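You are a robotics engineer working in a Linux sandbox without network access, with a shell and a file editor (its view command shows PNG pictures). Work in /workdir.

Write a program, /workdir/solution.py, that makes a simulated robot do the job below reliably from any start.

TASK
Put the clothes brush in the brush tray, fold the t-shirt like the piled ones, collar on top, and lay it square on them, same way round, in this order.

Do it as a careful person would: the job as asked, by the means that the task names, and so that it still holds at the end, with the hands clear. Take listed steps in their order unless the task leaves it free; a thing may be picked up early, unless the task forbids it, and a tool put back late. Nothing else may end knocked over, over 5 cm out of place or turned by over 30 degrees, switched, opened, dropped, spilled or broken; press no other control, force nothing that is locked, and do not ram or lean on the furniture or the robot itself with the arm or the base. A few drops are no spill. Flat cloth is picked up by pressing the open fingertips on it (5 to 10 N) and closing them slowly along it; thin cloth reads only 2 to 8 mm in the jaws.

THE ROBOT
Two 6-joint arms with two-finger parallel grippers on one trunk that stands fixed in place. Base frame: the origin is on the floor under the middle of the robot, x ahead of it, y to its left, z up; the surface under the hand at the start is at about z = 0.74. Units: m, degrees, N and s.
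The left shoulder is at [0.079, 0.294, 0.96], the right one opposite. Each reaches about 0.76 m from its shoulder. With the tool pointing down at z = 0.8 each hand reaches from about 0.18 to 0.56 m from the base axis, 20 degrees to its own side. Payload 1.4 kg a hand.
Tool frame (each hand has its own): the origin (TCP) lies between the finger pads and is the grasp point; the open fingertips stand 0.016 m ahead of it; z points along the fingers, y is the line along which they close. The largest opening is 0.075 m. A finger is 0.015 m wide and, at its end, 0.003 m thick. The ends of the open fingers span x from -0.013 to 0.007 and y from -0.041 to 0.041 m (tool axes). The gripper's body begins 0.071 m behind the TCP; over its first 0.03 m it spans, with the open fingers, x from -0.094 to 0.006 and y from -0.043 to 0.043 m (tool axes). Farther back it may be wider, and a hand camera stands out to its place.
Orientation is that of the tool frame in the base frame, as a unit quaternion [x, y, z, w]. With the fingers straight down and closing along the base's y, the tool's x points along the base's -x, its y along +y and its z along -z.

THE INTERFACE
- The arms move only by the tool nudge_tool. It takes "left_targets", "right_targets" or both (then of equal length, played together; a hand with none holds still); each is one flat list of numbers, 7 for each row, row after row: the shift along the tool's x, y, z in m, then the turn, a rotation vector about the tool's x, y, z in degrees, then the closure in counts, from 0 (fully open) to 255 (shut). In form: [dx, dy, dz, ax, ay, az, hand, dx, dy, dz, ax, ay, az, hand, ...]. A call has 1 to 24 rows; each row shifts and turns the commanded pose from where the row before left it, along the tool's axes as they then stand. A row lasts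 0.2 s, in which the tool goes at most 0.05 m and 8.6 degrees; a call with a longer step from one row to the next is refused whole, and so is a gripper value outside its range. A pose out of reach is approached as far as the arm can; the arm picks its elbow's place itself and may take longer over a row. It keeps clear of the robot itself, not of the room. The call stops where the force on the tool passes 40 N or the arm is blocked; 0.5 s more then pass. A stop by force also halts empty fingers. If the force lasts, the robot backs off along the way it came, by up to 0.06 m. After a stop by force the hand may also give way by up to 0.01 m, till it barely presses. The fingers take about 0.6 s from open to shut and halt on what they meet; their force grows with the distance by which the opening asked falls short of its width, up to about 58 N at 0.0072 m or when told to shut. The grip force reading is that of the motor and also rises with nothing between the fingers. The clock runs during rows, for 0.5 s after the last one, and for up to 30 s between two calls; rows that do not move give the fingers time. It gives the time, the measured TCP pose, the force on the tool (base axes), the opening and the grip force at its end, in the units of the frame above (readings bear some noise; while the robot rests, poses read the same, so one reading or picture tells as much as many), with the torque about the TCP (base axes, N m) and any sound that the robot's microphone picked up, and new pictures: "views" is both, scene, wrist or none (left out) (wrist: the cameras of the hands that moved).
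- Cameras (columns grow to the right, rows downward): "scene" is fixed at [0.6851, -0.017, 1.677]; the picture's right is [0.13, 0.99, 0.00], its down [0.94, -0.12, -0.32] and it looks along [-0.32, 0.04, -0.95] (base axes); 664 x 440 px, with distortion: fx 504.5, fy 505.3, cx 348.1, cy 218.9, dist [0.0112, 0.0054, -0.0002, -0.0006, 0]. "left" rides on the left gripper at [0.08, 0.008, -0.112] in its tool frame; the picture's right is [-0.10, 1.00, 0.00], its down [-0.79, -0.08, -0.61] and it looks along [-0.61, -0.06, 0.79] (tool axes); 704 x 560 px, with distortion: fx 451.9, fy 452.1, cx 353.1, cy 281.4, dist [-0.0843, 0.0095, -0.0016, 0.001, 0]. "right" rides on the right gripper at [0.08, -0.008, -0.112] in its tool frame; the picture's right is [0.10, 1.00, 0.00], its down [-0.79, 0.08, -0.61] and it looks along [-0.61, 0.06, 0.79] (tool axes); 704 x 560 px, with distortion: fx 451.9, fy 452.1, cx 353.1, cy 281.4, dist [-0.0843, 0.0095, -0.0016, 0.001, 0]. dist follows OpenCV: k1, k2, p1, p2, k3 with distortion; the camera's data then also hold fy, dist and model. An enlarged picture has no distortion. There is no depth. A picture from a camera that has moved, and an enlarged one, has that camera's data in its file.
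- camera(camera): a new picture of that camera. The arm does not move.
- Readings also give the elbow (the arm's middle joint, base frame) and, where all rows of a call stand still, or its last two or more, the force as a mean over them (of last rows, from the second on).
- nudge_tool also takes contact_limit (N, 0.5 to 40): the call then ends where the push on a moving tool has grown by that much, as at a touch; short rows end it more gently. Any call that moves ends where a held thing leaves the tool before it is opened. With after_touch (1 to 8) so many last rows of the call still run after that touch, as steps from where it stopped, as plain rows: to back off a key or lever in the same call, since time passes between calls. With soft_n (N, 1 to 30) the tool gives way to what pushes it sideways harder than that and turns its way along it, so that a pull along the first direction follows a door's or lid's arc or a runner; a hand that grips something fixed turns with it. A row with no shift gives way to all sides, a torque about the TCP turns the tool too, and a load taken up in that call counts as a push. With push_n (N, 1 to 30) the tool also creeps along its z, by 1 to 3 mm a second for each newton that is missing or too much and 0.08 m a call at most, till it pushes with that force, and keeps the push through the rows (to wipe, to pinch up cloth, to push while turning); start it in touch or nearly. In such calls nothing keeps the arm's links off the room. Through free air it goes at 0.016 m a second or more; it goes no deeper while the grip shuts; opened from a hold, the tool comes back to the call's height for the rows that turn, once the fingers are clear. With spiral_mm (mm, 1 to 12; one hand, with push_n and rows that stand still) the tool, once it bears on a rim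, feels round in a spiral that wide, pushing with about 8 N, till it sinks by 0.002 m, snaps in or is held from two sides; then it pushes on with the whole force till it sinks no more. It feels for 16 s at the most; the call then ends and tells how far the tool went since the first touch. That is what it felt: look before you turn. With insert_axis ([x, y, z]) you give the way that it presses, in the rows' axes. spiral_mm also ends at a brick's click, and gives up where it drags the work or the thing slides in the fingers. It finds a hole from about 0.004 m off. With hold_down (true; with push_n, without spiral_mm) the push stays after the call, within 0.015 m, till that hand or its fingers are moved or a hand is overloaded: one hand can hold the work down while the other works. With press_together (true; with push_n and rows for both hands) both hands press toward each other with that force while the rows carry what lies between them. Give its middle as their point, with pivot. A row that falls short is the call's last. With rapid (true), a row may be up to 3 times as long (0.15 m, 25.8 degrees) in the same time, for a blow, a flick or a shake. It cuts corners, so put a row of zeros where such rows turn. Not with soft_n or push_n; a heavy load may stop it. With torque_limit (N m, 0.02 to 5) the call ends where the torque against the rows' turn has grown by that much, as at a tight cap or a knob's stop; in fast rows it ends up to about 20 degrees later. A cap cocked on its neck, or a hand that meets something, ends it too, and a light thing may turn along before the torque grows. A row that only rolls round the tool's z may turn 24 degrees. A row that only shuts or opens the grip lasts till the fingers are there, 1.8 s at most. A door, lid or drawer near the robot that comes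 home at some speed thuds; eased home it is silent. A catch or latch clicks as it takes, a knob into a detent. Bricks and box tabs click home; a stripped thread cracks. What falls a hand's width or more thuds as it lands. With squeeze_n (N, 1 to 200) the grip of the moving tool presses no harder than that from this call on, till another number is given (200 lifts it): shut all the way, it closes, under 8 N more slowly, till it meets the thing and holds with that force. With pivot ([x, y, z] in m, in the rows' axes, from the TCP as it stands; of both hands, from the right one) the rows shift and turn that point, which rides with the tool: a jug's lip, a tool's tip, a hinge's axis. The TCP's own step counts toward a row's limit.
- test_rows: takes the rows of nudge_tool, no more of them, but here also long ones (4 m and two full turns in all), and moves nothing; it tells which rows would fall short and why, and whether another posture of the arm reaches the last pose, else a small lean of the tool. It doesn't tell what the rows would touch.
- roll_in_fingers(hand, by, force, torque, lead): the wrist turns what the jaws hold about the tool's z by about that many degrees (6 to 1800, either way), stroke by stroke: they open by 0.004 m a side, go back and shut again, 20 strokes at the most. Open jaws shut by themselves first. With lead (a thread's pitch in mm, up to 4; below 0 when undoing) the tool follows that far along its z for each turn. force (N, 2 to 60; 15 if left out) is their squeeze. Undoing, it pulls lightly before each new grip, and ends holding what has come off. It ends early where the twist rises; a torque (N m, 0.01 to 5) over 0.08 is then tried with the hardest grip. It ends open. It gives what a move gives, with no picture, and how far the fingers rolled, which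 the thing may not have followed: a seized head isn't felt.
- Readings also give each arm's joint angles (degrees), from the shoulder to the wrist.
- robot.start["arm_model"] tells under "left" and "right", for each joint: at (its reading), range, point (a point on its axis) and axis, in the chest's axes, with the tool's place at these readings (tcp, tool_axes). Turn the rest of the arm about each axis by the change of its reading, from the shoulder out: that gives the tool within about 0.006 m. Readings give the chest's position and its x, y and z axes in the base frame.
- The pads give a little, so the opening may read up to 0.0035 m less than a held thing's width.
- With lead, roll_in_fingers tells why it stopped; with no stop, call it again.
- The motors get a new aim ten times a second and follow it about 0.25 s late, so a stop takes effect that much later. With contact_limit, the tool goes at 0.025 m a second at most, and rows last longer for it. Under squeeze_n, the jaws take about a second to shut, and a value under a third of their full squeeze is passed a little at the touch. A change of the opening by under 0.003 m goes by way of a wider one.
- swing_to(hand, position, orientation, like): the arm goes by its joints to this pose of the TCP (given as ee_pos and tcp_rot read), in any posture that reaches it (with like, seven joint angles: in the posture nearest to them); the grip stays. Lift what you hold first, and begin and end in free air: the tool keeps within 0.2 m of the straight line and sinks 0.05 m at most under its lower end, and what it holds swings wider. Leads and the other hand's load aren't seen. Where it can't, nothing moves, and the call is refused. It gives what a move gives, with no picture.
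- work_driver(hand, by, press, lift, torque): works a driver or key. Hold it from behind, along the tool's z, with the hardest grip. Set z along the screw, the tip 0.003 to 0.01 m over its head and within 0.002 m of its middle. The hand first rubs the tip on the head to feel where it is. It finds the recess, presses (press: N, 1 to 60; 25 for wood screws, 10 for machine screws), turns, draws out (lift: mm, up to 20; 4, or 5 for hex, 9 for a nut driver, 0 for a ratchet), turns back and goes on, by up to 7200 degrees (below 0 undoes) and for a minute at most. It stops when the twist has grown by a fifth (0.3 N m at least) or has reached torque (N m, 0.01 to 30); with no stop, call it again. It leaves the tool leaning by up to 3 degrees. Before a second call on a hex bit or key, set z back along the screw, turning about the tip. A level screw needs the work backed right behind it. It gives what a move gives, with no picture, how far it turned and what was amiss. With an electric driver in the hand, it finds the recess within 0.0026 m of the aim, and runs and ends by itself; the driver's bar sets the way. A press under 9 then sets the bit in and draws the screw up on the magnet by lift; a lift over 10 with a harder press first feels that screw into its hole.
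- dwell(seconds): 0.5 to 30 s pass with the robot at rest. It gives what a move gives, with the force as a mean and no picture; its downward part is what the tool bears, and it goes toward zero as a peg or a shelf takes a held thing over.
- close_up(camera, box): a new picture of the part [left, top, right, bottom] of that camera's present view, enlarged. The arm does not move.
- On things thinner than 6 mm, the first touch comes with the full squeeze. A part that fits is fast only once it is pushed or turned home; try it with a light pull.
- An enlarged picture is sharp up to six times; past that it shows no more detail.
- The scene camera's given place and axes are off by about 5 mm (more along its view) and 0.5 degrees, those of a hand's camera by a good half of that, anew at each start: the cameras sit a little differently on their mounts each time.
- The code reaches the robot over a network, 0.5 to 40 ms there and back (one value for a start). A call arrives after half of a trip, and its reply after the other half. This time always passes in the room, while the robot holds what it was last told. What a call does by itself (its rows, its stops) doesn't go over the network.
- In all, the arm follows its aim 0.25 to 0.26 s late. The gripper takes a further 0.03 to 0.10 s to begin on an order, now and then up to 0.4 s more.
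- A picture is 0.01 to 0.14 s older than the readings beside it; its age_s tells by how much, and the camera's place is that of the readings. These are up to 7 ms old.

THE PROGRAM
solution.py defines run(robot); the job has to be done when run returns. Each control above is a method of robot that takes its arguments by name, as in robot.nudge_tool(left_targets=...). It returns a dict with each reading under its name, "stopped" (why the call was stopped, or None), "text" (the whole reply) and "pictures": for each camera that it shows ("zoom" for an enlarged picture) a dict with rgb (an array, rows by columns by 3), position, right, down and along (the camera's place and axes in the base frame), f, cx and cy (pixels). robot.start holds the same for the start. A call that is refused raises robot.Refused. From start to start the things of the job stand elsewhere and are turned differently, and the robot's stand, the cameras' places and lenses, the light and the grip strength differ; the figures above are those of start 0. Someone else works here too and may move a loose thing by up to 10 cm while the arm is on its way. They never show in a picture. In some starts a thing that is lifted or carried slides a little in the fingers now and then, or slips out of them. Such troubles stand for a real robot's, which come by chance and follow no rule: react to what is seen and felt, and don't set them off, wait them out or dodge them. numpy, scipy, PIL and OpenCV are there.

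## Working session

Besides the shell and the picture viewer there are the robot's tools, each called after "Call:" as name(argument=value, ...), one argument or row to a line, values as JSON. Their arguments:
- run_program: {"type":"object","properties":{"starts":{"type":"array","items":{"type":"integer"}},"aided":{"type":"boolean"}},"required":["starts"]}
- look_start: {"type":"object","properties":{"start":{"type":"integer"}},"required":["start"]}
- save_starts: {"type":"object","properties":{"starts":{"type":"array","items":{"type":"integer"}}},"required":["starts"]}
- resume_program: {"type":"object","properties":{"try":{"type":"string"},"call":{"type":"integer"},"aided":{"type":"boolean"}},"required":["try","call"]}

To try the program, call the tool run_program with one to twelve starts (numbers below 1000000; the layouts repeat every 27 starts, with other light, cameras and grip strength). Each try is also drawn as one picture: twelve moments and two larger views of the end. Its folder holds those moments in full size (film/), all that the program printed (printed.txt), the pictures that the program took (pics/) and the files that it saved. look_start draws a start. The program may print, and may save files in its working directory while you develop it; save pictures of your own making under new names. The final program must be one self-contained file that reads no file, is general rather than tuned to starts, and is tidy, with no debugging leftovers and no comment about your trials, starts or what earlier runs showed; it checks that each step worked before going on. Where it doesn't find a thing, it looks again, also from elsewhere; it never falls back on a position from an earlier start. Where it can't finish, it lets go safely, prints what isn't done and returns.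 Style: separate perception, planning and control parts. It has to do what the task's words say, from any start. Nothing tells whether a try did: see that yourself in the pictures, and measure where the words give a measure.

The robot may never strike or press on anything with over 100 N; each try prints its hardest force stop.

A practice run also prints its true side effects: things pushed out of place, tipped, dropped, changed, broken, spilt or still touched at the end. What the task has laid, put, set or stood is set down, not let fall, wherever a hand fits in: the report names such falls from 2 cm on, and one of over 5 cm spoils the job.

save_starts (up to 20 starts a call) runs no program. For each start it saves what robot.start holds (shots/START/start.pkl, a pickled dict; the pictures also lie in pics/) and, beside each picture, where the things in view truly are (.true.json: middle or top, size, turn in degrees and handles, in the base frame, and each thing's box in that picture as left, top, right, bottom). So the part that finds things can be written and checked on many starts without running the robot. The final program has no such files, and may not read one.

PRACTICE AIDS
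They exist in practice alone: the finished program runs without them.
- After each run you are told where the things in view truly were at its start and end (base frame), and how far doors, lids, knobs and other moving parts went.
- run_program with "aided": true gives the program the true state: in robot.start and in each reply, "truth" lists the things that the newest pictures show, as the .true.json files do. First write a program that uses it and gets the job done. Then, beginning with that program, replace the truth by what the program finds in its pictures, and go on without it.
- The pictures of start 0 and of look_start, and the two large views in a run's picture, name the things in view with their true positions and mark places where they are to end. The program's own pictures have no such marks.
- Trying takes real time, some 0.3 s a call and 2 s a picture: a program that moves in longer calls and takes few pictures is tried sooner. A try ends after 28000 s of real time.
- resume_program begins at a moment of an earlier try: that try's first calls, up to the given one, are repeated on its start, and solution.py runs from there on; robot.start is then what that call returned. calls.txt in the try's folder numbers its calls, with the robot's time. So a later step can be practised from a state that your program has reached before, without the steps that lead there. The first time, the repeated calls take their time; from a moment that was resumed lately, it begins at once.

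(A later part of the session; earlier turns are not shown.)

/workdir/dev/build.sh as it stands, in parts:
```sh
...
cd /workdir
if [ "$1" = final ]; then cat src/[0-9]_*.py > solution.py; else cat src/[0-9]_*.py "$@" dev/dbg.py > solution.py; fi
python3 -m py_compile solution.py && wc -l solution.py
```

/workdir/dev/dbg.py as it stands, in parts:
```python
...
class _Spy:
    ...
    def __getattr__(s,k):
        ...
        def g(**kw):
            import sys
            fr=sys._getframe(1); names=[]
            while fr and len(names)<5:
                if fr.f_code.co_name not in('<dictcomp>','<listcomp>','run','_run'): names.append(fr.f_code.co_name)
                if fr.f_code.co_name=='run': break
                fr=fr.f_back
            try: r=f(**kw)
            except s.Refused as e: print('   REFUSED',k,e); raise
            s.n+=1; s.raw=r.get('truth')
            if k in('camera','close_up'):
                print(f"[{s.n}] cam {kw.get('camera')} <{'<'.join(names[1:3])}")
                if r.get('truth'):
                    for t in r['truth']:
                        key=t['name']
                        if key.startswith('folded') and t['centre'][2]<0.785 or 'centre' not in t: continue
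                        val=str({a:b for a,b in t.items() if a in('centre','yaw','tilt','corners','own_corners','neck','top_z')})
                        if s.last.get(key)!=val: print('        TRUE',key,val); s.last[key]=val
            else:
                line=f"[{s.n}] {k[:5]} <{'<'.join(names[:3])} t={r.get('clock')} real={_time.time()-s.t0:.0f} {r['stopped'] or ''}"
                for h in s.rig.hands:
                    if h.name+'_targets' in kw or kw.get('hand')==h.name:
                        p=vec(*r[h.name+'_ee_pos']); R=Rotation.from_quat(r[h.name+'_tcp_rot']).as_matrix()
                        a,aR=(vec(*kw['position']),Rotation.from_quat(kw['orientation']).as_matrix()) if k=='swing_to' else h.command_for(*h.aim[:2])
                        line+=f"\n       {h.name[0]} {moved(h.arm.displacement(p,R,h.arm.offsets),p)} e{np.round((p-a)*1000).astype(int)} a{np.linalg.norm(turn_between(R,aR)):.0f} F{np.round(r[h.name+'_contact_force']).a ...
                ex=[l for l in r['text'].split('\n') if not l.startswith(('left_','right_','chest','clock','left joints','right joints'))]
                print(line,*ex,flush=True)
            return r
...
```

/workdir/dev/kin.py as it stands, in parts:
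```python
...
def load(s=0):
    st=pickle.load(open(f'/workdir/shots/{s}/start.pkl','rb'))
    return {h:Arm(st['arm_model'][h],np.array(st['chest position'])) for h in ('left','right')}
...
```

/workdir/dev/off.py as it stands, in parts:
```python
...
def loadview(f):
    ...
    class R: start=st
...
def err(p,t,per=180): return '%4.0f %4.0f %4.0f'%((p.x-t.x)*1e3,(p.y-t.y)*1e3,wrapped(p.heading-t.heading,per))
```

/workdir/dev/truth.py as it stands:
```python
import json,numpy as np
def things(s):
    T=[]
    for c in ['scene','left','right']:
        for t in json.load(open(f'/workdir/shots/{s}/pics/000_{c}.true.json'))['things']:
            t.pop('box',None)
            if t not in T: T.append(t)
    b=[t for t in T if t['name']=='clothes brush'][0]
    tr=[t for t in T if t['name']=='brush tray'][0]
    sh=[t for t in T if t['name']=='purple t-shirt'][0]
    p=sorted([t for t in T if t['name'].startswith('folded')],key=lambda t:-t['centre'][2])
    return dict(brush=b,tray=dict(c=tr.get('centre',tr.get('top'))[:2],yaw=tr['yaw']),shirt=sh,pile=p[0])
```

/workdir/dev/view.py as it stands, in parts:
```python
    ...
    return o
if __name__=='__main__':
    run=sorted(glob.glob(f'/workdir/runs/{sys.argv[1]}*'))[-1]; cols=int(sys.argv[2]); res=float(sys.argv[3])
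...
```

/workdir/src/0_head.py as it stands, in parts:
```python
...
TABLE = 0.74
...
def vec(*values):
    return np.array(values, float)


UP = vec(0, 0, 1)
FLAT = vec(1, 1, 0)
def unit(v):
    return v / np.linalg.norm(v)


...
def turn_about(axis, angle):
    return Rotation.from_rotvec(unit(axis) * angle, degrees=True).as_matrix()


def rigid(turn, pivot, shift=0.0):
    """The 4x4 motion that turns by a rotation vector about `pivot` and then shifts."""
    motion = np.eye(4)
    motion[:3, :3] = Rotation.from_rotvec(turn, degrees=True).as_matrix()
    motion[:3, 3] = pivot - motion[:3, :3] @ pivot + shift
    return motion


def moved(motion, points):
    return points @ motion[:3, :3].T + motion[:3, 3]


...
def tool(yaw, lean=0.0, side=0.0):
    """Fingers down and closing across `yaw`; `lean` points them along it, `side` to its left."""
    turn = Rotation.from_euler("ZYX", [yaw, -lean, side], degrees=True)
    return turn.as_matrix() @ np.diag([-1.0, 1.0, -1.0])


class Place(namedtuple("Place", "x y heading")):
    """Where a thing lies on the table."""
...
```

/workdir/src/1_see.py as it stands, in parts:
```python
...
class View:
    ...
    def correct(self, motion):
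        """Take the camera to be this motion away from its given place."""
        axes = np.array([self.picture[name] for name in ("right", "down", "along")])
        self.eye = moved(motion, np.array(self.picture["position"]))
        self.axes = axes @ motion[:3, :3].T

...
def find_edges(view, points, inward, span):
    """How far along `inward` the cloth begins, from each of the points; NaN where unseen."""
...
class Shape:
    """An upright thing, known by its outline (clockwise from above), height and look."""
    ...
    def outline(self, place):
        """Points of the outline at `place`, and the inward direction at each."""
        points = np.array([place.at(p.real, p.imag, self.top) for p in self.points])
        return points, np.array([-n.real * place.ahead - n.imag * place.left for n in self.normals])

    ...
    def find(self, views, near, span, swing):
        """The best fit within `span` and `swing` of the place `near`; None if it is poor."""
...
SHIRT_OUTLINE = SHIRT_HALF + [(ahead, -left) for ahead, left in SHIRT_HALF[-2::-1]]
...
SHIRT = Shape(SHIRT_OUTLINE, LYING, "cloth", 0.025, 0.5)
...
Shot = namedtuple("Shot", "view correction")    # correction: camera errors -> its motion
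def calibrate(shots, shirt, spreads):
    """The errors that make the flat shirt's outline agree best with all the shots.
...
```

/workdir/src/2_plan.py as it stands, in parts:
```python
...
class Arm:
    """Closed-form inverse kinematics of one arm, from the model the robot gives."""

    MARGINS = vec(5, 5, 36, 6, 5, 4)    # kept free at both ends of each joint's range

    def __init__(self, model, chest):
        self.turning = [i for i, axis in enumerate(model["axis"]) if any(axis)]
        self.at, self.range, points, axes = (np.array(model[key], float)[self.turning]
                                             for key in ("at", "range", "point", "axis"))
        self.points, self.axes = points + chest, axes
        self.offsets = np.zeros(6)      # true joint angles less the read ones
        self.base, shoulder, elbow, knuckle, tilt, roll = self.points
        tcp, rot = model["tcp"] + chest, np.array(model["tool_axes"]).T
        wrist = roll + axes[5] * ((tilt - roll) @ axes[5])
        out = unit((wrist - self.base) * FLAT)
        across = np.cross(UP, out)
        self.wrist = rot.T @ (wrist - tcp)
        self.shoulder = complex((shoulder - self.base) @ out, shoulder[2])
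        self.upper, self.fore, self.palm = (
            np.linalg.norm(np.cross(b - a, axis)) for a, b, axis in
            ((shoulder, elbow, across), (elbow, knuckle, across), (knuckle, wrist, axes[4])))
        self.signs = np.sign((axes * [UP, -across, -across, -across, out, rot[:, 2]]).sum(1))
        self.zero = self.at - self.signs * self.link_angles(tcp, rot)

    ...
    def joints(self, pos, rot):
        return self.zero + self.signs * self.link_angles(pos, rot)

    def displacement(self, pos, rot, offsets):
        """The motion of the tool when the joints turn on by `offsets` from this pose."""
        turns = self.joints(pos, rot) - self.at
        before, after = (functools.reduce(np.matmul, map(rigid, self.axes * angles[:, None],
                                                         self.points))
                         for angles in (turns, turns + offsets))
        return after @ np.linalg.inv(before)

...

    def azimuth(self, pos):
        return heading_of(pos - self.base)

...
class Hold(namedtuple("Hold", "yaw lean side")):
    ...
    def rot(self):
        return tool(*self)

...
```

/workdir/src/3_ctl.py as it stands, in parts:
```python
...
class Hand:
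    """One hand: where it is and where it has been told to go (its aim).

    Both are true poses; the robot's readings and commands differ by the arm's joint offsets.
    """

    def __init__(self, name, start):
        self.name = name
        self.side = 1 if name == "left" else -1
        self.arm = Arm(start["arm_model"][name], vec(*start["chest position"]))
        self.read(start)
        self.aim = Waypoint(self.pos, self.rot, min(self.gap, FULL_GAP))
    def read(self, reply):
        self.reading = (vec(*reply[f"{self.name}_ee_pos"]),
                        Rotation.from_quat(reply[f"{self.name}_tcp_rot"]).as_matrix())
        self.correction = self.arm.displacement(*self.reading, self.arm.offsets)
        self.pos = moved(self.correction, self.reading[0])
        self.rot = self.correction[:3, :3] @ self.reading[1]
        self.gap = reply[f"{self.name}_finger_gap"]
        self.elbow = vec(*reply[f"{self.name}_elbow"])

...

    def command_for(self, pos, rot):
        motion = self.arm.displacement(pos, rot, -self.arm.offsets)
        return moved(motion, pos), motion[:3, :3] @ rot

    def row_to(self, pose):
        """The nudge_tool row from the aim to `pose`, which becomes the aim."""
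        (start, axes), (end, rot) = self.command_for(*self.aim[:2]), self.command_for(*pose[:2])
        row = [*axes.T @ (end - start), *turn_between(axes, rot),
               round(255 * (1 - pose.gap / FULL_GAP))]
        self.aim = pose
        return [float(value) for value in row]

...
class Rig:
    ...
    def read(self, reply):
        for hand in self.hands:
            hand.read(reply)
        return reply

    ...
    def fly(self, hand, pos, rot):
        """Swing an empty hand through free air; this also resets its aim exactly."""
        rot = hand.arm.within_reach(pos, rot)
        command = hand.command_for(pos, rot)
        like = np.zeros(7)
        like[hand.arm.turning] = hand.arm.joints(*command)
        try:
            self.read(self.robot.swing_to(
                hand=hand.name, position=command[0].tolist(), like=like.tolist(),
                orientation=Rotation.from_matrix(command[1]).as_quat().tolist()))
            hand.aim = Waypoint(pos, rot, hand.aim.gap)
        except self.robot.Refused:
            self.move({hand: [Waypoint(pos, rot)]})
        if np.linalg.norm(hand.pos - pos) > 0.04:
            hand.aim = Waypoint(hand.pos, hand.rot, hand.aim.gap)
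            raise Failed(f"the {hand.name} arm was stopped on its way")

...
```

```bash
cd /workdir; cat > /tmp/c.py <<'E'
exec(open('/workdir/dev/off.py').read())
def shots_of(run):
    fs=sorted(glob.glob(f'/workdir/runs/{run}/v*.pkl')); vs=[loadview(f) for f in fs]
    model=vs[0].d['model']; arms={n:Arm(model[n],vec(0,0,0.9599)) for n in ('left','right')}
    out=[]
    for v in vs:
        n=v.name.split('_')[-1]; v.cam=n
        if n=='scene':
            eye=np.array(v.picture['position'])
            out.append(Shot(v,lambda e,eye=eye:rigid(e[12:15],eye,e[15:18])))
        else:
            k=0 if n=='left' else 6
            out.append(Shot(v,lambda e,n=n,k=k,v=v:arms[n].displacement(*v.d['readings'][n],e[k:k+6])))
    return out,arms
SP=np.array([0.7,0.7,0.7,3,3,3]*2+[0.5]*3+[0.005,0.005,0.008])
def resid(shot,e,shirt):
    o=Shape(SHIRT_OUTLINE,(TABLE,TABLE+0.002),'cloth',0.012,0); p,i=o.outline(shirt)
    shot.view.correct(shot.correction(e)); f=find_edges(shot.view,p,i,0.04); k=np.isfinite(f)
    return '%s n%d med %.1f p80 %.1f'%(shot.view.name[-10:],k.sum(),np.median(abs(f[k]))*1e3 if k.any() else 0,np.percentile(abs(f[k]),80)*1e3 if k.any() else 0)
if __name__=='__main__':
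  for run in ('024_start4','024_start7','024_start13','024_start16','024_start18','024_start22'):
    S,arms=shots_of(run)
    sc=[s for s in S if s.view.cam=='scene'][:1]; L=[s for s in S if s.view.cam=='left']; R=[s for s in S if s.view.cam=='right']
    shirt=SHIRT.find([sc[0].view],Place(0.25,0.2,0),0.15,30); tr=sc[0].view.true
    print(run,shirt,tr['SHIRT'])
    for name,use in (('3+3',sc+L[:3]+R[:3]),('all',sc+L+R)):
        t=time.time(); e=calibrate(use,shirt,SP); print(' ',name,'%.1fs'%(time.time()-t),e)
        if e is None: continue
        sc[0].view.correct(sc[0].correction(e)); sh=SHIRT.find([sc[0].view],shirt,0.02,5)
        print('    shirt err before',err(shirt,tr['SHIRT']),'after',err(sh,tr['SHIRT']))
        if name=='3+3':
            for s in sc+L+R: print('      ',resid(s,0*e,shirt),'->',resid(s,e,sh))
E
python3 /tmp/c.py
```

```text
024_start4 (0.270 0.191 0.0) (0.259 0.190 0.0)
  3+3 1.2s [-0.328  0.386  0.224  2.049  0.506  3.93   0.031  0.382  0.258  1.304 -0.748 -0.785  0.081  0.896  0.263 -0.005  0.003 -0.007]
    shirt err before   11    1    0 after  -12    3    0
       v003_scene n160 med 2.5 p80 6.5 -> v003_scene n160 med 1.5 p80 1.5
       /v008_left n45 med 5.5 p80 8.5 -> /v008_left n42 med 1.5 p80 4.5
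       /v010_left n49 med 15.5 p80 21.3 -> /v010_left n48 med 1.5 p80 3.5
       /v012_left n36 med 6.5 p80 20.5 -> /v012_left n39 med 1.5 p80 2.5
       /v015_left n23 med 12.5 p80 17.5 -> /v015_left n22 med 3.5 p80 5.5
       /v019_left n18 med 28.5 p80 37.7 -> /v019_left n22 med 1.5 p80 9.5
       /v023_left n39 med 11.5 p80 19.9 -> /v023_left n42 med 1.5 p80 2.5
       /v027_left n17 med 8.5 p80 21.9 -> /v027_left n25 med 4.5 p80 11.7
       /v031_left n22 med 16.0 p80 20.3 -> /v031_left n24 med 7.5 p80 8.9
       v035_right n46 med 17.5 p80 27.5 -> v035_right n49 med 0.5 p80 1.5
       v037_right n64 med 8.5 p80 16.9 -> v037_right n65 med 0.5 p80 2.5
       v039_right n78 med 8.5 p80 16.1 -> v039_right n77 med 1.5 p80 2.5
       v042_right n29 med 18.5 p80 18.5 -> v042_right n42 med 3.0 p80 11.5
       v046_right n59 med 15.5 p80 28.9 -> v046_right n76 med 6.5 p80 11.5
       v050_right n34 med 10.5 p80 24.5 -> v050_right n36 med 4.5 p80 6.5
       v054_right n77 med 7.5 p80 13.5 -> v054_right n75 med 4.5 p80 6.5
  all 2.7s [-0.473  0.135  0.52   2.277  0.411  4.049  0.085  0.543  0.306  1.322 -0.97  -0.704  0.073  0.998  0.335 -0.006  0.003 -0.007]
    shirt err before   11    1    0 after  -15    3    0
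024_start7 (0.257 0.201 0.0) (0.259 0.190 0.0)
  3+3 1.5s [ 0.123 -0.897 -0.369  1.653 -0.685 -0.822  0.026  0.189  0.255  3.087  1.875  2.146 -0.46   0.235  0.088 -0.    -0.002 -0.012]
    shirt err before   -2   11    0 after   -7   -4    1
       v003_scene n160 med 3.5 p80 6.5 -> v003_scene n160 med 1.5 p80 2.5
       /v008_left n42 med 10.5 p80 13.3 -> /v008_left n45 med 2.5 p80 7.7
       /v010_left n48 med 3.5 p80 8.1 -> /v010_left n48 med 1.5 p80 3.5
       /v012_left n48 med 6.5 p80 7.5 -> /v012_left n50 med 1.5 p80 2.5
       /v015_left n24 med 5.5 p80 8.5 -> /v015_left n24 med 10.5 p80 11.9
       /v019_left n20 med 17.0 p80 18.5 -> /v019_left n22 med 7.5 p80 13.5
       /v023_left n35 med 12.5 p80 27.7 -> /v023_left n39 med 12.5 p80 16.9
       /v027_left n22 med 3.0 p80 11.3 -> /v027_left n21 med 9.5 p80 11.5
       /v031_left n27 med 4.5 p80 8.3 -> /v031_left n29 med 3.5 p80 4.5
       v035_right n28 med 10.0 p80 15.1 -> v035_right n51 med 1.5 p80 4.5
       v037_right n40 med 9.5 p80 30.9 -> v037_right n54 med 14.5 p80 18.9
       v039_right n59 med 14.5 p80 28.9 -> v039_right n75 med 2.5 p80 7.5
       v042_right n29 med 10.5 p80 15.9 -> v042_right n41 med 4.5 p80 26.5
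       v046_right n41 med 7.5 p80 20.5 -> v046_right n70 med 3.5 p80 7.5
       v050_right n33 med 8.5 p80 28.1 -> v050_right n35 med 4.5 p80 8.5
       v054_right n65 med 4.5 p80 14.7 -> v054_right n74 med 11.5 p80 19.5
  all 3.2s [ 0.407 -0.591  0.059  1.076 -0.775 -2.405 -0.225  0.275  0.311  3.061  1.283  1.717 -0.407  0.449 -0.326 -0.002 -0.001 -0.011]
    shirt err before   -2   11    0 after  -11   -1    0
024_start13 (0.201 0.140 0.0) (0.209 0.140 0.0)
  3+3 0.5s [ 0.42  -0.34   0.041 -1.076 -0.271 -1.332  0.     0.    -0.     0.    -0.     0.    -0.027 -0.227 -0.028  0.003  0.002 -0.005]
    shirt err before   -8    0    0 after   -3    1    0
       v003_scene n160 med 1.5 p80 2.5 -> v003_scene n159 med 0.5 p80 2.5
       /v008_left n45 med 4.5 p80 12.7 -> /v008_left n46 med 1.5 p80 3.5
       /v010_left n45 med 12.5 p80 14.5 -> /v010_left n48 med 0.5 p80 1.5
       /v012_left n52 med 4.5 p80 15.3 -> /v012_left n51 med 1.5 p80 2.5
       /v015_left n22 med 5.0 p80 5.5 -> /v015_left n24 med 8.5 p80 9.9
       /v019_left n20 med 4.5 p80 8.7 -> /v019_left n19 med 9.5 p80 10.5
  all 1.0s [ 0.279  0.123  0.046 -1.945 -0.308 -1.89  -0.    -0.     0.    -0.    -0.    -0.     0.029 -0.369 -0.188  0.004  0.003 -0.006]
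    shirt err before   -8    0    0 after    1    3    0
024_start16 (0.209 0.131 0.0) (0.209 0.140 0.0)
  3+3 0.7s [ 0.191 -0.065  0.166  0.965 -0.184  0.076  0.    -0.     0.    -0.    -0.     0.     0.385  0.295  0.169 -0.002  0.002  0.001]
    shirt err before    0   -9    0 after   -7    0    0
       v003_scene n160 med 1.5 p80 2.5 -> v003_scene n160 med 0.5 p80 2.5
       /v008_left n45 med 13.5 p80 17.5 -> /v008_left n46 med 2.5 p80 9.5
       /v010_left n45 med 3.5 p80 6.5 -> /v010_left n45 med 1.5 p80 3.5
       /v012_left n43 med 3.5 p80 9.5 -> /v012_left n44 med 0.5 p80 1.5
       /v015_left n22 med 16.5 p80 17.5 -> /v015_left n23 med 9.5 p80 9.5
       /v019_left n20 med 10.0 p80 15.5 -> /v019_left n19 med 13.5 p80 16.9
  all 1.0s [ 0.086  0.249  0.066  0.482 -0.128 -0.217 -0.    -0.     0.    -0.     0.     0.     0.414  0.188  0.031 -0.001  0.003  0.001]
    shirt err before    0   -9    0 after   -3    2    0
024_start18 (0.212 0.252 1.6) (0.209 0.240 0.0)
  3+3 0.6s [ 0.299  0.296  0.319 -0.433  0.007  0.544  0.     0.    -0.     0.    -0.     0.    -0.372  0.109  0.124 -0.     0.003 -0.012]
    shirt err before    3   12    2 after   -5    1   -0
       v003_scene n144 med 3.5 p80 6.5 -> v003_scene n146 med 1.5 p80 2.5
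       /v008_left n44 med 12.0 p80 15.5 -> /v008_left n42 med 3.0 p80 8.5
       /v010_left n46 med 5.5 p80 16.5 -> /v010_left n47 med 1.5 p80 4.5
       /v012_left n39 med 13.5 p80 16.9 -> /v012_left n41 med 0.5 p80 2.5
       /v015_left n23 med 7.5 p80 15.5 -> /v015_left n21 med 2.5 p80 2.5
       /v019_left n23 med 9.5 p80 30.5 -> /v019_left n24 med 3.0 p80 4.5
  all 1.0s [ 0.237  0.385  0.369 -0.706 -0.14   0.224  0.    -0.    -0.     0.    -0.    -0.    -0.368  0.09   0.067  0.     0.003 -0.012]
    shirt err before    3   12    2 after   -4    1   -0
024_start22 (0.199 0.246 0.0) (0.209 0.240 0.0)
  3+3 0.9s [ 0.574 -0.746 -0.285 -3.201 -0.009 -2.292 -0.109 -0.009 -0.037 -0.686  1.716  0.922 -0.207 -0.808  0.214  0.005 -0.002  0.001]
    shirt err before  -10    6    0 after    9    0    0
       v003_scene n121 med 0.5 p80 2.5 -> v003_scene n122 med 1.5 p80 1.5
       /v011_left n41 med 18.5 p80 29.5 -> /v011_left n44 med 1.5 p80 3.5
       /v013_left n43 med 26.5 p80 34.5 -> /v013_left n53 med 2.5 p80 3.5
       /v015_left n43 med 8.5 p80 14.1 -> /v015_left n52 med 2.0 p80 7.3
       /v018_left n23 med 6.5 p80 10.7 -> /v018_left n25 med 13.5 p80 14.5
       /v022_left n20 med 10.0 p80 15.7 -> /v022_left n21 med 13.5 p80 15.5
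       v005_right n19 med 11.5 p80 15.3 -> v005_right n20 med 0.5 p80 1.7
  all 1.3s [ 0.387  0.078 -0.087 -4.633 -0.525 -3.843 -0.111 -0.005 -0.035 -0.591  1.608  1.043 -0.187 -0.831  0.093  0.006 -0.001  0.   ]
    shirt err before  -10    6    0 after   10    1   -0
```

```bash
cd /workdir; cat > /tmp/c2.py <<'E'
exec(open('/tmp/c.py').read().split("if __name__")[0])
# per-view free residual pose after calibration
for run in ('024_start4','024_start7','024_start13','024_start16','024_start18','024_start22'):
    S,arms=shots_of(run)
    sc=[s for s in S if s.view.cam=='scene'][:1]; L=[s for s in S if s.view.cam=='left']; R=[s for s in S if s.view.cam=='right']
    tr=sc[0].view.true['SHIRT']
    e=calibrate(sc+L+R,SHIRT.find([sc[0].view],Place(0.25,0.2,0),0.15,30),SP)
    print(run)
    # free fit against the TRUE shirt
    o=Shape(SHIRT_OUTLINE,(TABLE,TABLE+0.002),'cloth',0.012,0); P,I=o.outline(tr)
    for s in L+R:
        v=s.view; n=v.cam; pos,rot=v.d['readings'][n]; base=s.correction(e)
        x=np.zeros(6); sp=np.array([2,2,2,.012,.012,.012])
        for span in (0.035,0.02,0.01,0.008):
            M=rigid(x[:3]*sp[:3],pos,x[3:]*sp[3:])@base; v.correct(M)
            f=find_edges(v,P,I,span); k=np.isfinite(f); F=moved(np.linalg.inv(M),(P+f[:,None]*I)[k])
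            def c(x):
                M=rigid(x[:3]*sp[:3],pos,x[3:]*sp[3:])@base; eye=moved(M,np.array(v.picture['position'])); r=moved(M,F)-eye
                h=eye+r*(o.top-eye[2])/r[:,2:]; m=((h-P[k])*I[k]).sum(1)/(0.15*span*np.linalg.norm(h-eye,axis=1)/(eye[2]-TABLE))
                return np.r_[0.6*np.sign(m)*np.sqrt(np.log1p(m*m)),x]
            x=least_squares(c,x).x
        M=rigid(x[:3]*sp[:3],pos,x[3:]*sp[3:])@base
        print('  ',v.name[-10:],'q',np.round(arms[n].joints(pos,rot)).astype(int),'total',np.round((moved(M,pos)-pos)*1e3).astype(int),np.round(Rotation.from_matrix(M[:3,:3]).as_rotvec(degrees=True),1),'beyond cal',np.round(x[3:]*12).astype(int),np.round(x[:3]*2,1))
E
python3 /tmp/c2.py
```

```text
024_start4
   /v008_left q [-13  40  64  70  90  10] total [ 9 -1 -7] [-2.   2.7  3.4] beyond cal [20  0 -5] [-1.5 -0.2 -1.1]
   /v010_left q [23 52 43 72 90 -1] total [ 7 -2 -8] [1.2 2.5 4.7] beyond cal [17 -8 -4] [ 0.5 -0.4  0.2]
   /v012_left q [ -1  10 106  65  81 -89] total [-5 -4 -7] [0.1 3.3 5. ] beyond cal [11 -7 -5] [-0.4 -0.3  0.6]
   /v015_left q [-14  65  47  43  96  17] total [  2 -11  -3] [-2.6  1.5  3.8] beyond cal [ 13 -11   4] [-0.7 -0.7 -0.5]
   /v019_left q [33 68 50 16 90  1] total [ 2 15 -7] [-0.2  3.5  4.5] beyond cal [9 6 3] [ 0.4 -0.3  0.8]
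   /v023_left q [ -6   9 135  40  71 -96] total [-5  0 -3] [-0.2  4.1  4.4] beyond cal [12 -1 -1] [-0.5 -0.2  0.1]
   /v027_left q [ 13  46  79  52  69 -76] total [-5  0 -3] [2.1 4.4 5.5] beyond cal [ 9 -7  0] [0.9 0.2 1.2]
   /v031_left q [34 49 77 71 79 32] total [11  9 -2] [3.6 1.3 3.9] beyond cal [18  3 -4] [ 0.1 -0.9 -0.2]
   v035_right q [ 49  46  52  73  84 -40] total [ 2 -6 -7] [-0.7  1.3  0.6] beyond cal [ 9 -3 -2] [ 0.3 -0.7 -0.3]
   v037_right q [30 51 43 79 90  2] total [ 3 -6 -6] [-0.1  1.6  0.7] beyond cal [11 -5 -2] [ 0.2 -0.7 -0.2]
   v039_right q [ 13  56  38  59  78 -58] total [  2  -1 -11] [0.1 1.8 0.1] beyond cal [ 9 -3 -2] [-0.1 -0.3 -1. ]
   v042_right q [ 54  36  97  28  75 -34] total [  5  -2 -10] [-1.3  1.3  0.8] beyond cal [13  3 -4] [-0.1 -0.5 -0.2]
   v046_right q [ 28  52  68  47  66 -59] total [ 5 -4 -8] [-0.3  1.5 -0. ] beyond cal [14 -3 -2] [-0.1 -0.5 -0.9]
   v050_right q [ 32  63  43  54 113  48] total [  4  -8 -10] [-0.6  2.   1.4] beyond cal [12 -6 -2] [ 0.1 -0.4  0.4]
   v054_right q [  4  64  43  41  59 -73] total [ 3  2 -7] [0.2 0.9 0.5] beyond cal [10 -1  3] [-0.2 -0.9 -0.6]
024_start7
   /v008_left q [-15  37  68  69  90   9] total [10  4 -3] [-2.  -1.4 -4.4] beyond cal [14  8 -7] [-1.4 -1.8 -1.5]
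   /v010_left q [22 50 45 74 89 -1] total [10 -6 -3] [-0.3  0.1 -3.4] beyond cal [15 -4 -7] [-0.2 -0.5 -0.5]
   /v012_left q [ -3   7 110  65  81 -90] total [ 0 -8  3] [-0.5 -0.  -0.9] beyond cal [ 2 -3  0] [ 0.3 -0.1  1.8]
   /v015_left q [-15  64  47  46  95  15] total [ 0 -3  7] [-0.4  0.1 -3.7] beyond cal [3 2 2] [-0.4 -0.7 -0.8]
   /v019_left q [33 69 44 25 90  1] total [5 7 5] [ 2.4 -0.8 -2.4] beyond cal [10 10  1] [ 1.3 -0.8  0.3]
   /v023_left q [ -8   7 138  40  71 -98] total [ 0 -5  6] [-1.4 -0.3 -2.8] beyond cal [ 1 -1  3] [-0.4  0.1 -0.2]
   /v027_left q [ 13  43  84  50  69 -76] total [-2 -7  0] [-0.8 -0.2 -2.9] beyond cal [ 1 -2 -4] [-0.1 -0.  -0.2]
   /v031_left q [34 45 84 68 79 31] total [5 1 4] [-1.1  0.4 -2.5] beyond cal [10  1 -1] [ 0.1 -0.5 -0.1]
   v035_right q [ 51  45  54  72  84 -38] total [  3 -14  -9] [-2.9  1.  -1.9] beyond cal [ 9  1 -6] [ 0.8 -0.6  0.1]
   v037_right q [32 49 48 77 90  4] total [ 4 -7 -8] [-1.9  1.9  2.5] beyond cal [13  5 -6] [ 1.1 -0.5  4.6]
   v039_right q [ 14  51  48  54  78 -56] total [ -8  -5 -12] [-1.3  5.9 -4.7] beyond cal [ 6  3 -3] [ 0.1  2.2 -2.4]
   v042_right q [ 56  37  96  28  76 -32] total [  4 -17 -12] [-3.9  1.5 -1.6] beyond cal [10 -1 -7] [-0.1 -0.2  0.6]
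   v046_right q [ 30  50  72  45  66 -57] total [  1 -12  -5] [-3.6  3.8 -1.6] beyond cal [13  0  0] [-0.6  0.6  0.5]
   v050_right q [ 34  60  49  52 114  50] total [  7 -10  -5] [-1.7  2.4 -0.2] beyond cal [15  3  1] [0.6 0.4 1.9]
   v054_right q [  5  63  45  44  60 -72] total [ 0  0 -7] [-1.1  3.  -1.8] beyond cal [14  7  4] [-0.2 -1.5  0.3]
024_start13
   /v008_left q [-8 21 92 61 91 16] total [ 5  1 -4] [-0.8 -2.7 -2.4] beyond cal [-3  1 -3] [-1.  -0.9 -0.2]
   /v010_left q [32 43 59 68 91  8] total [ 5 -9  0] [-0.5 -1.5 -2.3] beyond cal [-1 -3  0] [ 0.3  0.  -0.1]
   /v012_left q [ 10  -5 122  62  81 -77] total [ 4 -4  2] [-0.4 -2.7 -1.6] beyond cal [-5  0  3] [ 0.2 -0.7  0.5]
   /v015_left q [-10  49  75  39  97  20] total [ 3  0 -3] [-0.6 -2.2 -3. ] beyond cal [-4  1 -3] [-1.1 -0.7 -0.9]
   /v019_left q [40 72 37 32 93  8] total [ 5 -2  0] [ 0.4 -2.1 -1.4] beyond cal [ 1  4 -2] [ 0.7 -0.2  0.5]
024_start16
   /v008_left q [-7 22 90 62 91 17] total [ 6  0 -6] [-1.9 -0.1 -2.3] beyond cal [ 9  1 -5] [-1.8 -0.9 -2. ]
   /v010_left q [32 46 52 71 91  8] total [ 6 -1 -5] [ 0.5  0.7 -1.5] beyond cal [ 9 -2 -3] [ 0.1 -0.1 -1.2]
   /v012_left q [ 12  -3 120  62  81 -75] total [-1 -3 -2] [-0.   0.9  0.3] beyond cal [ 2 -3 -1] [-0.   0.1  0.6]
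   /v015_left q [-8 51 73 40 97 21] total [-3 -4 -4] [-0.8  0.5 -2.1] beyond cal [ 0 -3 -1] [-0.7 -0.3 -1.8]
   /v019_left q [40 72 39 28 93  8] total [ 3 12 -8] [ 2.2 -0.2 -0.3] beyond cal [ 6 11 -3] [ 1.6 -0.8  0.1]
024_start18
   /v008_left q [-24  30  79  64  90   0] total [ 8  2 -7] [-1.6 -0.5 -1.3] beyond cal [ 6  4 -3] [-1.4 -0.5 -1.3]
   /v010_left q [17 32 76 62 89 -7] total [ 6 -7 -7] [ 0.2  0.1 -0.6] beyond cal [ 6 -4 -3] [ 0.4 -0.  -0.6]
   /v012_left q [ -16   -1  118   65   81 -103] total [ 1 -3 -3] [ 0.1 -0.6  0.3] beyond cal [ 0 -2  0] [ 0.3 -0.6  0.3]
   /v015_left q [-23  59  58  45  93   8] total [ 2 -4 -4] [-0.9 -0.7 -0.9] beyond cal [ 1 -1  1] [-0.6 -0.7 -0.9]
   /v019_left q [29 66 44 43 89 -2] total [ 4  2 -5] [ 1.1 -0.2  0.7] beyond cal [6 4 0] [ 1.2 -0.3  0.8]
024_start22
   /v011_left q [-23  27  84  63  89   1] total [ 8  9 -2] [ 1.  -5.  -4.2] beyond cal [-11   2  -2] [-0.9 -0.7 -0. ]
   /v013_left q [20 30 80 61 89 -4] total [  7 -12   2] [-0.8 -4.5 -4.3] beyond cal [-11  -4   1] [ 0.5  0.1 -0. ]
   /v015_left q [ -14   -3  120   65   81 -101] total [5 4 9] [ 1.8 -5.5 -3.1] beyond cal [-18   1   8] [ 1.  -0.3  1.1]
   /v018_left q [-22  55  64  42  93   9] total [10  7 -4] [ 1.2 -4.4 -4.4] beyond cal [-9  2 -7] [-1.3 -0.6 -0.3]
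   /v022_left q [32 69 38 49 90  0] total [  8 -14  -3] [-0.7 -4.4 -3.2] beyond cal [-8 -2 -8] [0.7 0.2 0.9]
   v005_right q [ 10 -14 127  52  89  -1] total [ 7 -2  3] [-1.7 -0.7 -1.5] beyond cal [3 2 3] [-0.5  0.2  0. ]
```

```bash
cd /workdir; cat > /tmp/c3.py <<'E'
exec(open('/tmp/c.py').read().split("if __name__")[0])
o=Shape(SHIRT_OUTLINE,(TABLE,TABLE+0.002),'cloth',0.012,0)
res=[];resS=[]
for run in ('024_start4','024_start7','024_start13','024_start16','024_start18','024_start22'):
    S,arms=shots_of(run)
    sc=[s for s in S if s.view.cam=='scene'][:1]; L=[s for s in S if s.view.cam=='left']; R=[s for s in S if s.view.cam=='right']
    tr=sc[0].view.true['SHIRT']
    e=calibrate(sc+L+R,SHIRT.find([sc[0].view],Place(0.25,0.2,0),0.15,30),SP)
    P,I=o.outline(tr)
    for s in sc+L[:3]+R[:3]:
        v=s.view; n=v.cam; pos=v.d['readings'][n][0] if n!='scene' else v.eye; base=s.correction(e) if n!='scene' else np.eye(4)
        x=np.zeros(6); sp=np.array([2,2,2,.012,.012,.012]) if n!='scene' else np.array([.5,.5,.5,.005,.005,.008])
        for span in (0.035,0.02,0.01,0.008):
            M=rigid(x[:3]*sp[:3],pos,x[3:]*sp[3:])@base; v.correct(M)
            f=find_edges(v,P,I,span); k=np.isfinite(f); F=moved(np.linalg.inv(M),(P+f[:,None]*I)[k])
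            def c(x):
                M=rigid(x[:3]*sp[:3],pos,x[3:]*sp[3:])@base; eye=moved(M,np.array(v.picture['position'])); r=moved(M,F)-eye
                h=eye+r*(o.top-eye[2])/r[:,2:]; m=((h-P[k])*I[k]).sum(1)/(0.15*span*np.linalg.norm(h-eye,axis=1)/(eye[2]-TABLE))
                return np.r_[0.6*np.sign(m)*np.sqrt(np.log1p(m*m)),x]
            x=least_squares(c,x).x
        M=rigid(x[:3]*sp[:3],pos,x[3:]*sp[3:])@base; v.correct(M)
        f=find_edges(v,P,I,0.015); (res if n!='scene' else resS).append(f)
        if n=='scene': print(run,'scene',x*sp*[1,1,1,1e3,1e3,1e3])
import warnings; warnings.simplefilter('ignore')
m=np.nanmedian(res,0)*1e3; ms=np.nanmedian(resS,0)*1e3; N=len(m)
for i in range(N//2): print('(%.3f %.3f) %5.1f %5.1f | %5.1f %5.1f'%(o.points[i].real,o.points[i].imag,m[i],m[N-1-i],ms[i],ms[N-1-i]),end='\n' if i%2 else '     ')
E
python3 /tmp/c3.py
```

```text
024_start4 scene [-0.134  0.55  -0.04  -0.568  4.33  -8.874]
024_start7 scene [ -0.397   0.07   -0.195   2.631  -0.429 -13.091]
024_start13 scene [-0.173 -0.265 -0.162  4.508  3.823 -4.498]
024_start16 scene [0.338 0.055 0.198 0.087 2.229 0.006]
024_start18 scene [ -0.462   0.041   0.06    2.022   8.008 -15.169]
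024_start22 scene [-0.201 -0.299  0.061  4.141 -1.873 -1.536]
(0.000 0.006)  -0.5  -0.5 |   0.5   0.5     (0.000 0.018)  -0.5   0.5 |   0.5   0.5
(0.000 0.030)  -0.5   0.5 |   0.5   0.5     (0.000 0.042)  -0.5  -0.5 |   0.5   0.5
(0.000 0.055)  -0.5   0.5 |   0.5   0.5     (0.000 0.067)   0.0   0.0 |   0.5   0.0
(0.000 0.079)  -0.5  -0.5 |  -0.5   0.0     (0.000 0.091)   0.5  -0.5 |   0.0  -0.5
(0.000 0.103)  -0.5  -0.5 |   0.5   0.0     (0.000 0.115)   0.0  -0.5 |  -0.5  -0.5
(0.000 0.127)  -0.5  -0.5 |   0.0  -0.5     (0.000 0.140)  -0.5   0.0 |   0.0   0.0
(0.000 0.152)  -0.5  -0.5 |   0.5   0.0     (0.000 0.164)  -0.5  -0.5 |  -0.5   0.0
(0.000 0.176)   0.5   0.5 |   0.5   1.0     (0.006 0.182)  -0.5  -1.5 |  -0.5  -0.5
(0.018 0.182)   0.5  -0.5 |  -0.5   0.0     (0.029 0.182)   0.0  -0.5 |   0.5  -0.5
(0.041 0.182)   0.5  -0.5 |   0.5   0.0     (0.053 0.182)   0.0  -0.5 |   0.0  -0.5
(0.065 0.182)   0.0  -0.5 |  -0.5   0.5     (0.077 0.182)   0.5   0.5 |   0.0  -0.5
(0.088 0.182)  -0.5   0.5 |  -0.5   0.5     (0.100 0.182)   0.5   0.5 |  -0.5  -0.5
(0.112 0.182)   0.5   0.5 |   0.5   0.5     (0.124 0.182)   0.5   0.0 |   0.5  -0.5
(0.136 0.182)  -0.5   0.5 |   0.0   0.0     (0.147 0.182)  -0.5  -0.5 |   0.5   0.0
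(0.159 0.183)   1.0  -0.5 |   0.5  -0.5     (0.171 0.183)   0.5  -0.5 |   0.0   0.5
(0.183 0.183)   0.5   0.5 |   0.5  -0.5     (0.195 0.183)  -0.5   0.5 |   0.5   0.5
(0.206 0.183)   0.5  -0.5 |   0.5   0.5     (0.218 0.183)  -0.5   0.5 |   0.5   0.5
(0.230 0.183)  -0.5   0.5 |   0.0   0.5     (0.242 0.183)   0.5   0.5 |   0.5   0.5
(0.254 0.183)   0.5   0.5 |   0.5   0.5     (0.265 0.183)   0.5   0.5 |   0.5   0.5
(0.277 0.183)   0.5   0.5 |   0.5   0.5     (0.289 0.183)  -0.5  -0.5 |  -0.5  -0.5
(0.292 0.190)   0.5  -0.5 |  -3.0  -2.5     (0.287 0.203)   0.5  -0.5 |  -2.5  -2.5
(0.283 0.215)  -0.5  -0.5 |  -4.0  -3.5     (0.285 0.225)   3.0   1.5 |  -1.0   0.5
(0.296 0.231)   2.0   0.5 |  -1.5  -0.5     (0.306 0.237)   1.5   0.5 |  -2.5  -0.5
(0.317 0.242)   0.5  -0.5 |  -3.5  -1.5     (0.327 0.248)   0.5  -0.5 |  -3.5  -2.5
(0.338 0.254)  -0.5   0.5 |  -4.5  -3.0     (0.348 0.260)  -1.5  -0.5 |  -5.0  -3.5
(0.359 0.266)  -1.5  -1.5 |  -5.5  -4.0     (0.369 0.271)  -2.5  -1.5 |  -6.5  -5.0
(0.380 0.277)  -1.5  -0.5 |  -4.5  -4.5     (0.388 0.275)   1.0   0.5 |   0.5   1.0
(0.394 0.265)  -0.5   0.5 |  -1.5  -0.5     (0.400 0.255)  -0.5  -0.5 |  -0.5   0.0
(0.406 0.244)  -0.5  -0.5 |  -1.5  -0.5     (0.412 0.234)  -0.5  -0.5 |  -2.5  -0.5
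(0.418 0.224)  -0.5  -0.5 |  -0.5  -0.5     (0.425 0.214)  -0.5  -0.5 |  -0.5  -0.5
(0.431 0.204)  -0.5  -0.5 |  -1.5  -1.0     (0.437 0.194)  -0.5  -0.5 |  -0.5  -1.0
(0.443 0.183)  -0.5   0.0 |  -0.5  -0.5     (0.449 0.173)   0.0  -0.5 |  -0.5  -0.5
(0.455 0.163)   0.5   0.5 |   0.5   0.5     (0.460 0.152)   1.5   0.5 |   1.5   1.5
(0.464 0.142)   0.5   0.5 |   0.5   0.5     (0.467 0.131)   0.5   0.5 |   0.5   0.5
(0.471 0.119)  -0.5  -0.5 |   0.5  -0.5     (0.475 0.109)  -0.5  -1.5 |  -0.5  -0.5
(0.479 0.098)  -0.5  -1.5 |  -0.5  -1.5     (0.482 0.087)  -2.0  -2.0 |  -1.5  -1.5
(0.486 0.076)  -2.5  -2.5 |  -1.5  -1.5     (0.492 0.067)  -1.5  -2.5 |  -2.5  -1.5
(0.499 0.060)   0.5  -1.0 |  -0.5  -0.5     (0.501 0.051)  -2.0  -1.5 |   3.5   1.5
(0.498 0.040)   1.5   1.5 |   5.5   5.5     (0.494 0.028)   2.5   2.5 |   5.5   5.5
(0.491 0.017)   1.5   2.5 |   4.5   5.5     (0.488 0.006)   0.5   0.5 |   2.5   2.5
```

```bash
cd /workdir; python3 - <<'E'
import re
s=open('src/2_plan.py').read()
a=s.index('    def displacement'); b=s.index('    def azimuth')
s=s[:a]+'''    def displacement(self, pos, rot, errors):
        """The motion from a read pose to the true one.

        `errors` holds how far the wrist's three joints are off, then how far the TCP is.
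        """
        across = np.cross(UP, unit((pos + rot @ self.wrist - self.base) * FLAT))
        axes = np.array([across, unit(np.cross(across, rot[:, 2])), rot[:, 2]])
        return rigid(errors[:3] @ axes, pos, errors[3:])

    def command_for(self, pos, rot):
        """The pose to ask for so that the tool truly gets to this one."""
        motion = self.displacement(pos, rot, -self.errors)
        return moved(motion, pos), motion[:3, :3] @ rot

    def reaches(self, pos, rot):
        joints = self.joints(*self.command_for(pos, rot))
        return bool(np.all((joints > self.range[:, 0] + self.MARGINS[0])
                           & (joints < self.range[:, 1] - self.MARGINS[1])))

'''+s[b:]
s=s.replace('''    MARGINS = vec(5, 5, 36, 6, 5, 4)    # kept free at both ends of each joint's range''','''    MARGINS = np.array([(5, 5, 36, 6, 5, 4), (5, 5, 5, 6, 5, 4)])   # free at each range's ends''')
s=s.replace('''        self.points, self.axes = points + chest, axes
        self.offsets = np.zeros(6)      # true joint angles less the read ones
        self.base, shoulder, elbow, knuckle, tilt, roll = self.points
''','''        self.errors = np.zeros(6)
        self.base, shoulder, elbow, knuckle, tilt, roll = points + chest
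''')
open('src/2_plan.py','w').write(s)
s=open('src/3_ctl.py').read()
s=s.replace('self.arm.displacement(*self.reading, self.arm.offsets)','self.arm.displacement(*self.reading, self.arm.errors)')
s=s.replace('''    def command_for(self, pos, rot):
        motion = self.arm.displacement(pos, rot, -self.arm.offsets)
        return moved(motion, pos), motion[:3, :3] @ rot

''','')
s=s.replace('(start, axes), (end, rot) = self.command_for(*self.aim[:2]), self.command_for(*pose[:2])','start, axes = self.arm.command_for(*self.aim[:2])\n        end, rot = self.arm.command_for(*pose[:2])')
s=s.replace('hand.command_for(pos, rot)','hand.arm.command_for(pos, rot)').replace("differ by the arm's joint offsets","differ by the arm's errors")
open('src/3_ctl.py','w').write(s)
s=open('dev/dbg.py').read()
s=s.replace('arm.offsets','arm.errors').replace('h.command_for','h.arm.command_for')
open('dev/dbg.py','w').write(s)
E
sed -i 's/^SP=.*/SP=np.array([3,2,3,0.005,0.005,0.005]*2+[0.4]*3+[0.004,0.004,0.009])/' /tmp/c.py; python3 /tmp/c.py | grep -v "v008\|v010\|v012\|v035\|v037\|v039\|_scene"
cat > /tmp/r.py <<'E'
exec(open('/workdir/dev/off.py').read())
st=pickle.load(open('/workdir/shots/0/start.pkl','rb'))
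for n in ('left','right'):
    a=Arm(st['arm_model'][n],vec(*st['chest position'])); print(a.range.T)
    for p in ((0.24,0.25,0.81),(0.24,0.37,0.81),(0.22,0.32,0.76),(0.22,0.22,0.76),(0.22,0.06,0.76),(0.22,0.16,0.76),(0.27,0.16,0.76)):
        R=turn_about(vec(0,1,0),-10)@(tool(-90,20) if n=='left' else tool(90,25))
        print(n,p,np.round(a.joints(vec(*p),R)),a.reaches(vec(*p),R))
E
python3 /tmp/r.py
```

```text
024_start4 (0.270 0.191 0.0) (0.259 0.190 0.0)
  3+3 0.5s [ 3.225 -0.691 -3.904  0.002  0.    -0.001  1.695 -0.315 -0.566  0.002 -0.003 -0.005  0.054  0.49   0.002 -0.002  0.002 -0.01 ]
    shirt err before   11    1    0 after   -1    1    0
       /v015_left n23 med 12.5 p80 17.5 -> /v015_left n22 med 6.0 p80 9.5
       /v019_left n18 med 28.5 p80 37.7 -> /v019_left n22 med 20.5 p80 21.5
       /v023_left n39 med 11.5 p80 19.9 -> /v023_left n42 med 4.5 p80 5.5
       /v027_left n17 med 8.5 p80 21.9 -> /v027_left n25 med 6.5 p80 14.7
       /v031_left n22 med 16.0 p80 20.3 -> /v031_left n23 med 10.5 p80 10.5
       v042_right n29 med 18.5 p80 18.5 -> v042_right n42 med 4.5 p80 14.5
       v046_right n59 med 15.5 p80 28.9 -> v046_right n75 med 2.5 p80 6.5
       v050_right n34 med 10.5 p80 24.5 -> v050_right n37 med 7.5 p80 11.5
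       v054_right n77 med 7.5 p80 13.5 -> v054_right n76 med 4.5 p80 8.5
  all 1.2s [ 2.912 -0.549 -3.348  0.     0.001 -0.002  1.664 -0.545 -0.319  0.003 -0.004 -0.007  0.046  0.47  -0.043 -0.002  0.002 -0.01 ]
    shirt err before   11    1    0 after   -0    1    0
024_start7 (0.257 0.201 0.0) (0.259 0.190 0.0)
  3+3 0.6s [ 0.67   0.518  1.305 -0.002  0.     0.007  4.946  0.943  0.33   0.003  0.002 -0.007 -0.304  0.232  0.084 -0.001 -0.001 -0.012]
    shirt err before   -2   11    0 after   -8    1    0
       /v015_left n24 med 5.5 p80 8.5 -> /v015_left n23 med 7.5 p80 8.5
       /v019_left n20 med 17.0 p80 18.5 -> /v019_left n22 med 6.5 p80 10.5
       /v023_left n35 med 12.5 p80 27.7 -> /v023_left n38 med 10.5 p80 13.5
       /v027_left n22 med 3.0 p80 11.3 -> /v027_left n22 med 5.5 p80 11.1
       /v031_left n27 med 4.5 p80 8.3 -> /v031_left n29 med 1.5 p80 2.5
       v042_right n29 med 10.5 p80 15.9 -> v042_right n40 med 2.5 p80 23.5
       v046_right n41 med 7.5 p80 20.5 -> v046_right n71 med 11.5 p80 16.5
       v050_right n33 med 8.5 p80 28.1 -> v050_right n35 med 9.5 p80 15.5
       v054_right n65 med 4.5 p80 14.7 -> v054_right n76 med 4.5 p80 7.5
  all 1.2s [ 0.442  0.724  2.597 -0.001  0.004  0.004  4.556  0.366 -0.171  0.003 -0.003 -0.005 -0.128  0.26  -0.082 -0.001  0.    -0.013]
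    shirt err before   -2   11    0 after   -8    4    0
024_start13 (0.201 0.140 0.0) (0.209 0.140 0.0)
  3+3 0.2s [-2.472  0.43   1.536 -0.003 -0.002 -0.001  0.    -0.     0.     0.    -0.     0.     0.014 -0.141  0.036  0.002  0.001 -0.004]
    shirt err before   -8    0    0 after   -6    1    0
       /v015_left n22 med 5.0 p80 5.5 -> /v015_left n23 med 3.5 p80 5.1
       /v019_left n20 med 4.5 p80 8.7 -> /v019_left n19 med 4.5 p80 5.9
  all 0.3s [-2.428  0.497  2.176 -0.002 -0.002 -0.001 -0.     0.     0.     0.     0.    -0.     0.014 -0.116 -0.128  0.001  0.001 -0.004]
    shirt err before   -8    0    0 after   -6    1    0
024_start16 (0.209 0.131 0.0) (0.209 0.140 0.0)
  3+3 0.3s [ 1.078  0.193  0.339  0.001 -0.003 -0.001 -0.    -0.    -0.    -0.    -0.     0.     0.296  0.1    0.015 -0.001  0.002  0.   ]
    shirt err before    0   -9    0 after   -2   -2    0
       /v015_left n22 med 16.5 p80 17.5 -> /v015_left n23 med 10.5 p80 11.5
       /v019_left n20 med 10.0 p80 15.5 -> /v019_left n19 med 16.5 p80 17.9
  all 0.4s [ 0.922  0.232  0.367  0.001 -0.003 -0.001 -0.     0.     0.    -0.    -0.     0.     0.275  0.081  0.021 -0.     0.002  0.   ]
    shirt err before    0   -9    0 after   -1   -2    0
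024_start18 (0.212 0.252 1.6) (0.209 0.240 0.0)
  3+3 0.3s [ 0.061  0.133 -0.351  0.    -0.002 -0.004  0.     0.    -0.     0.    -0.     0.    -0.273  0.056  0.121 -0.     0.002 -0.014]
    shirt err before    3   12    2 after   -4    1   -0
       /v015_left n23 med 7.5 p80 15.5 -> /v015_left n21 med 2.5 p80 3.5
       /v019_left n23 med 9.5 p80 30.5 -> /v019_left n24 med 3.5 p80 4.9
  all 0.4s [-0.222  0.311 -0.071  0.    -0.002 -0.004 -0.    -0.     0.     0.     0.    -0.    -0.279  0.033  0.074  0.     0.002 -0.014]
    shirt err before    3   12    2 after   -2    2   -0
024_start22 (0.199 0.246 0.0) (0.209 0.240 0.0)
  3+3 0.4s [-5.698  0.097  2.867 -0.003  0.001  0.002 -0.067  1.289  0.906  0.001 -0.001 -0.    -0.081 -0.212  0.097  0.001 -0.    -0.002]
    shirt err before  -10    6    0 after   -5    4    0
       /v011_left n41 med 18.5 p80 29.5 -> /v011_left n44 med 1.5 p80 4.9
       /v013_left n43 med 26.5 p80 34.5 -> /v013_left n53 med 4.5 p80 6.5
       /v015_left n43 med 8.5 p80 14.1 -> /v015_left n51 med 0.5 p80 1.5
       /v018_left n23 med 6.5 p80 10.7 -> /v018_left n25 med 1.5 p80 3.5
       /v022_left n20 med 10.0 p80 15.7 -> /v022_left n22 med 4.0 p80 6.3
       v005_right n19 med 11.5 p80 15.3 -> v005_right n21 med 0.5 p80 2.5
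  all 0.5s [-5.453  0.029  3.071 -0.003  0.002  0.003 -0.007  1.439  1.063  0.001 -0.     0.    -0.123 -0.143  0.037  0.001 -0.001 -0.003]
    shirt err before  -10    6    0 after   -6    2    0
[[-148.  -88.    2.  -88.    2. -118.]
 [ 173.  118.  175.   88.  178.  118.]]
left (0.24, 0.25, 0.81) [ 13. -17. 161.  22.  73. -77.] True
left (0.24, 0.37, 0.81) [ -30.   -7.  153.   36.   68. -122.] False
left (0.22, 0.32, 0.76) [ -15.   -3.  168.   11.   68. -106.] True
left (0.22, 0.22, 0.76) [ 26.  -3. 169.  -4.  76. -63.] True
left (0.22, 0.06, 0.76) [ 60.  17. 145.  -4.  88. -32.] True
left (0.22, 0.16, 0.76) [ 44.   4. 163.  -8.  82. -47.] True
left (0.27, 0.16, 0.76) [ 35.  11. 153.  -4.  79. -55.] True
[[-148.  -88.    2.  -88.    2. -118.]
 [ 173.  118.  175.   88.  178.  118.]]
right (0.24, 0.25, 0.81) [ 74.  64.  47.  42.  92. -19.] True
right (0.24, 0.37, 0.81) [ 77.  82.  14.  57.  93. -16.] False
right (0.22, 0.32, 0.76) [ 78.  87.  14.  53.  94. -16.] False
right (0.22, 0.22, 0.76) [ 75.  58.  70.  25.  92. -18.] True
right (0.22, 0.06, 0.76) [ 68.  31. 122.  -0.  89. -24.] True
right (0.22, 0.16, 0.76) [ 73.  47.  93.  13.  92. -19.] True
right (0.27, 0.16, 0.76) [ 67.  50.  87.  16.  89. -25.] True
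```

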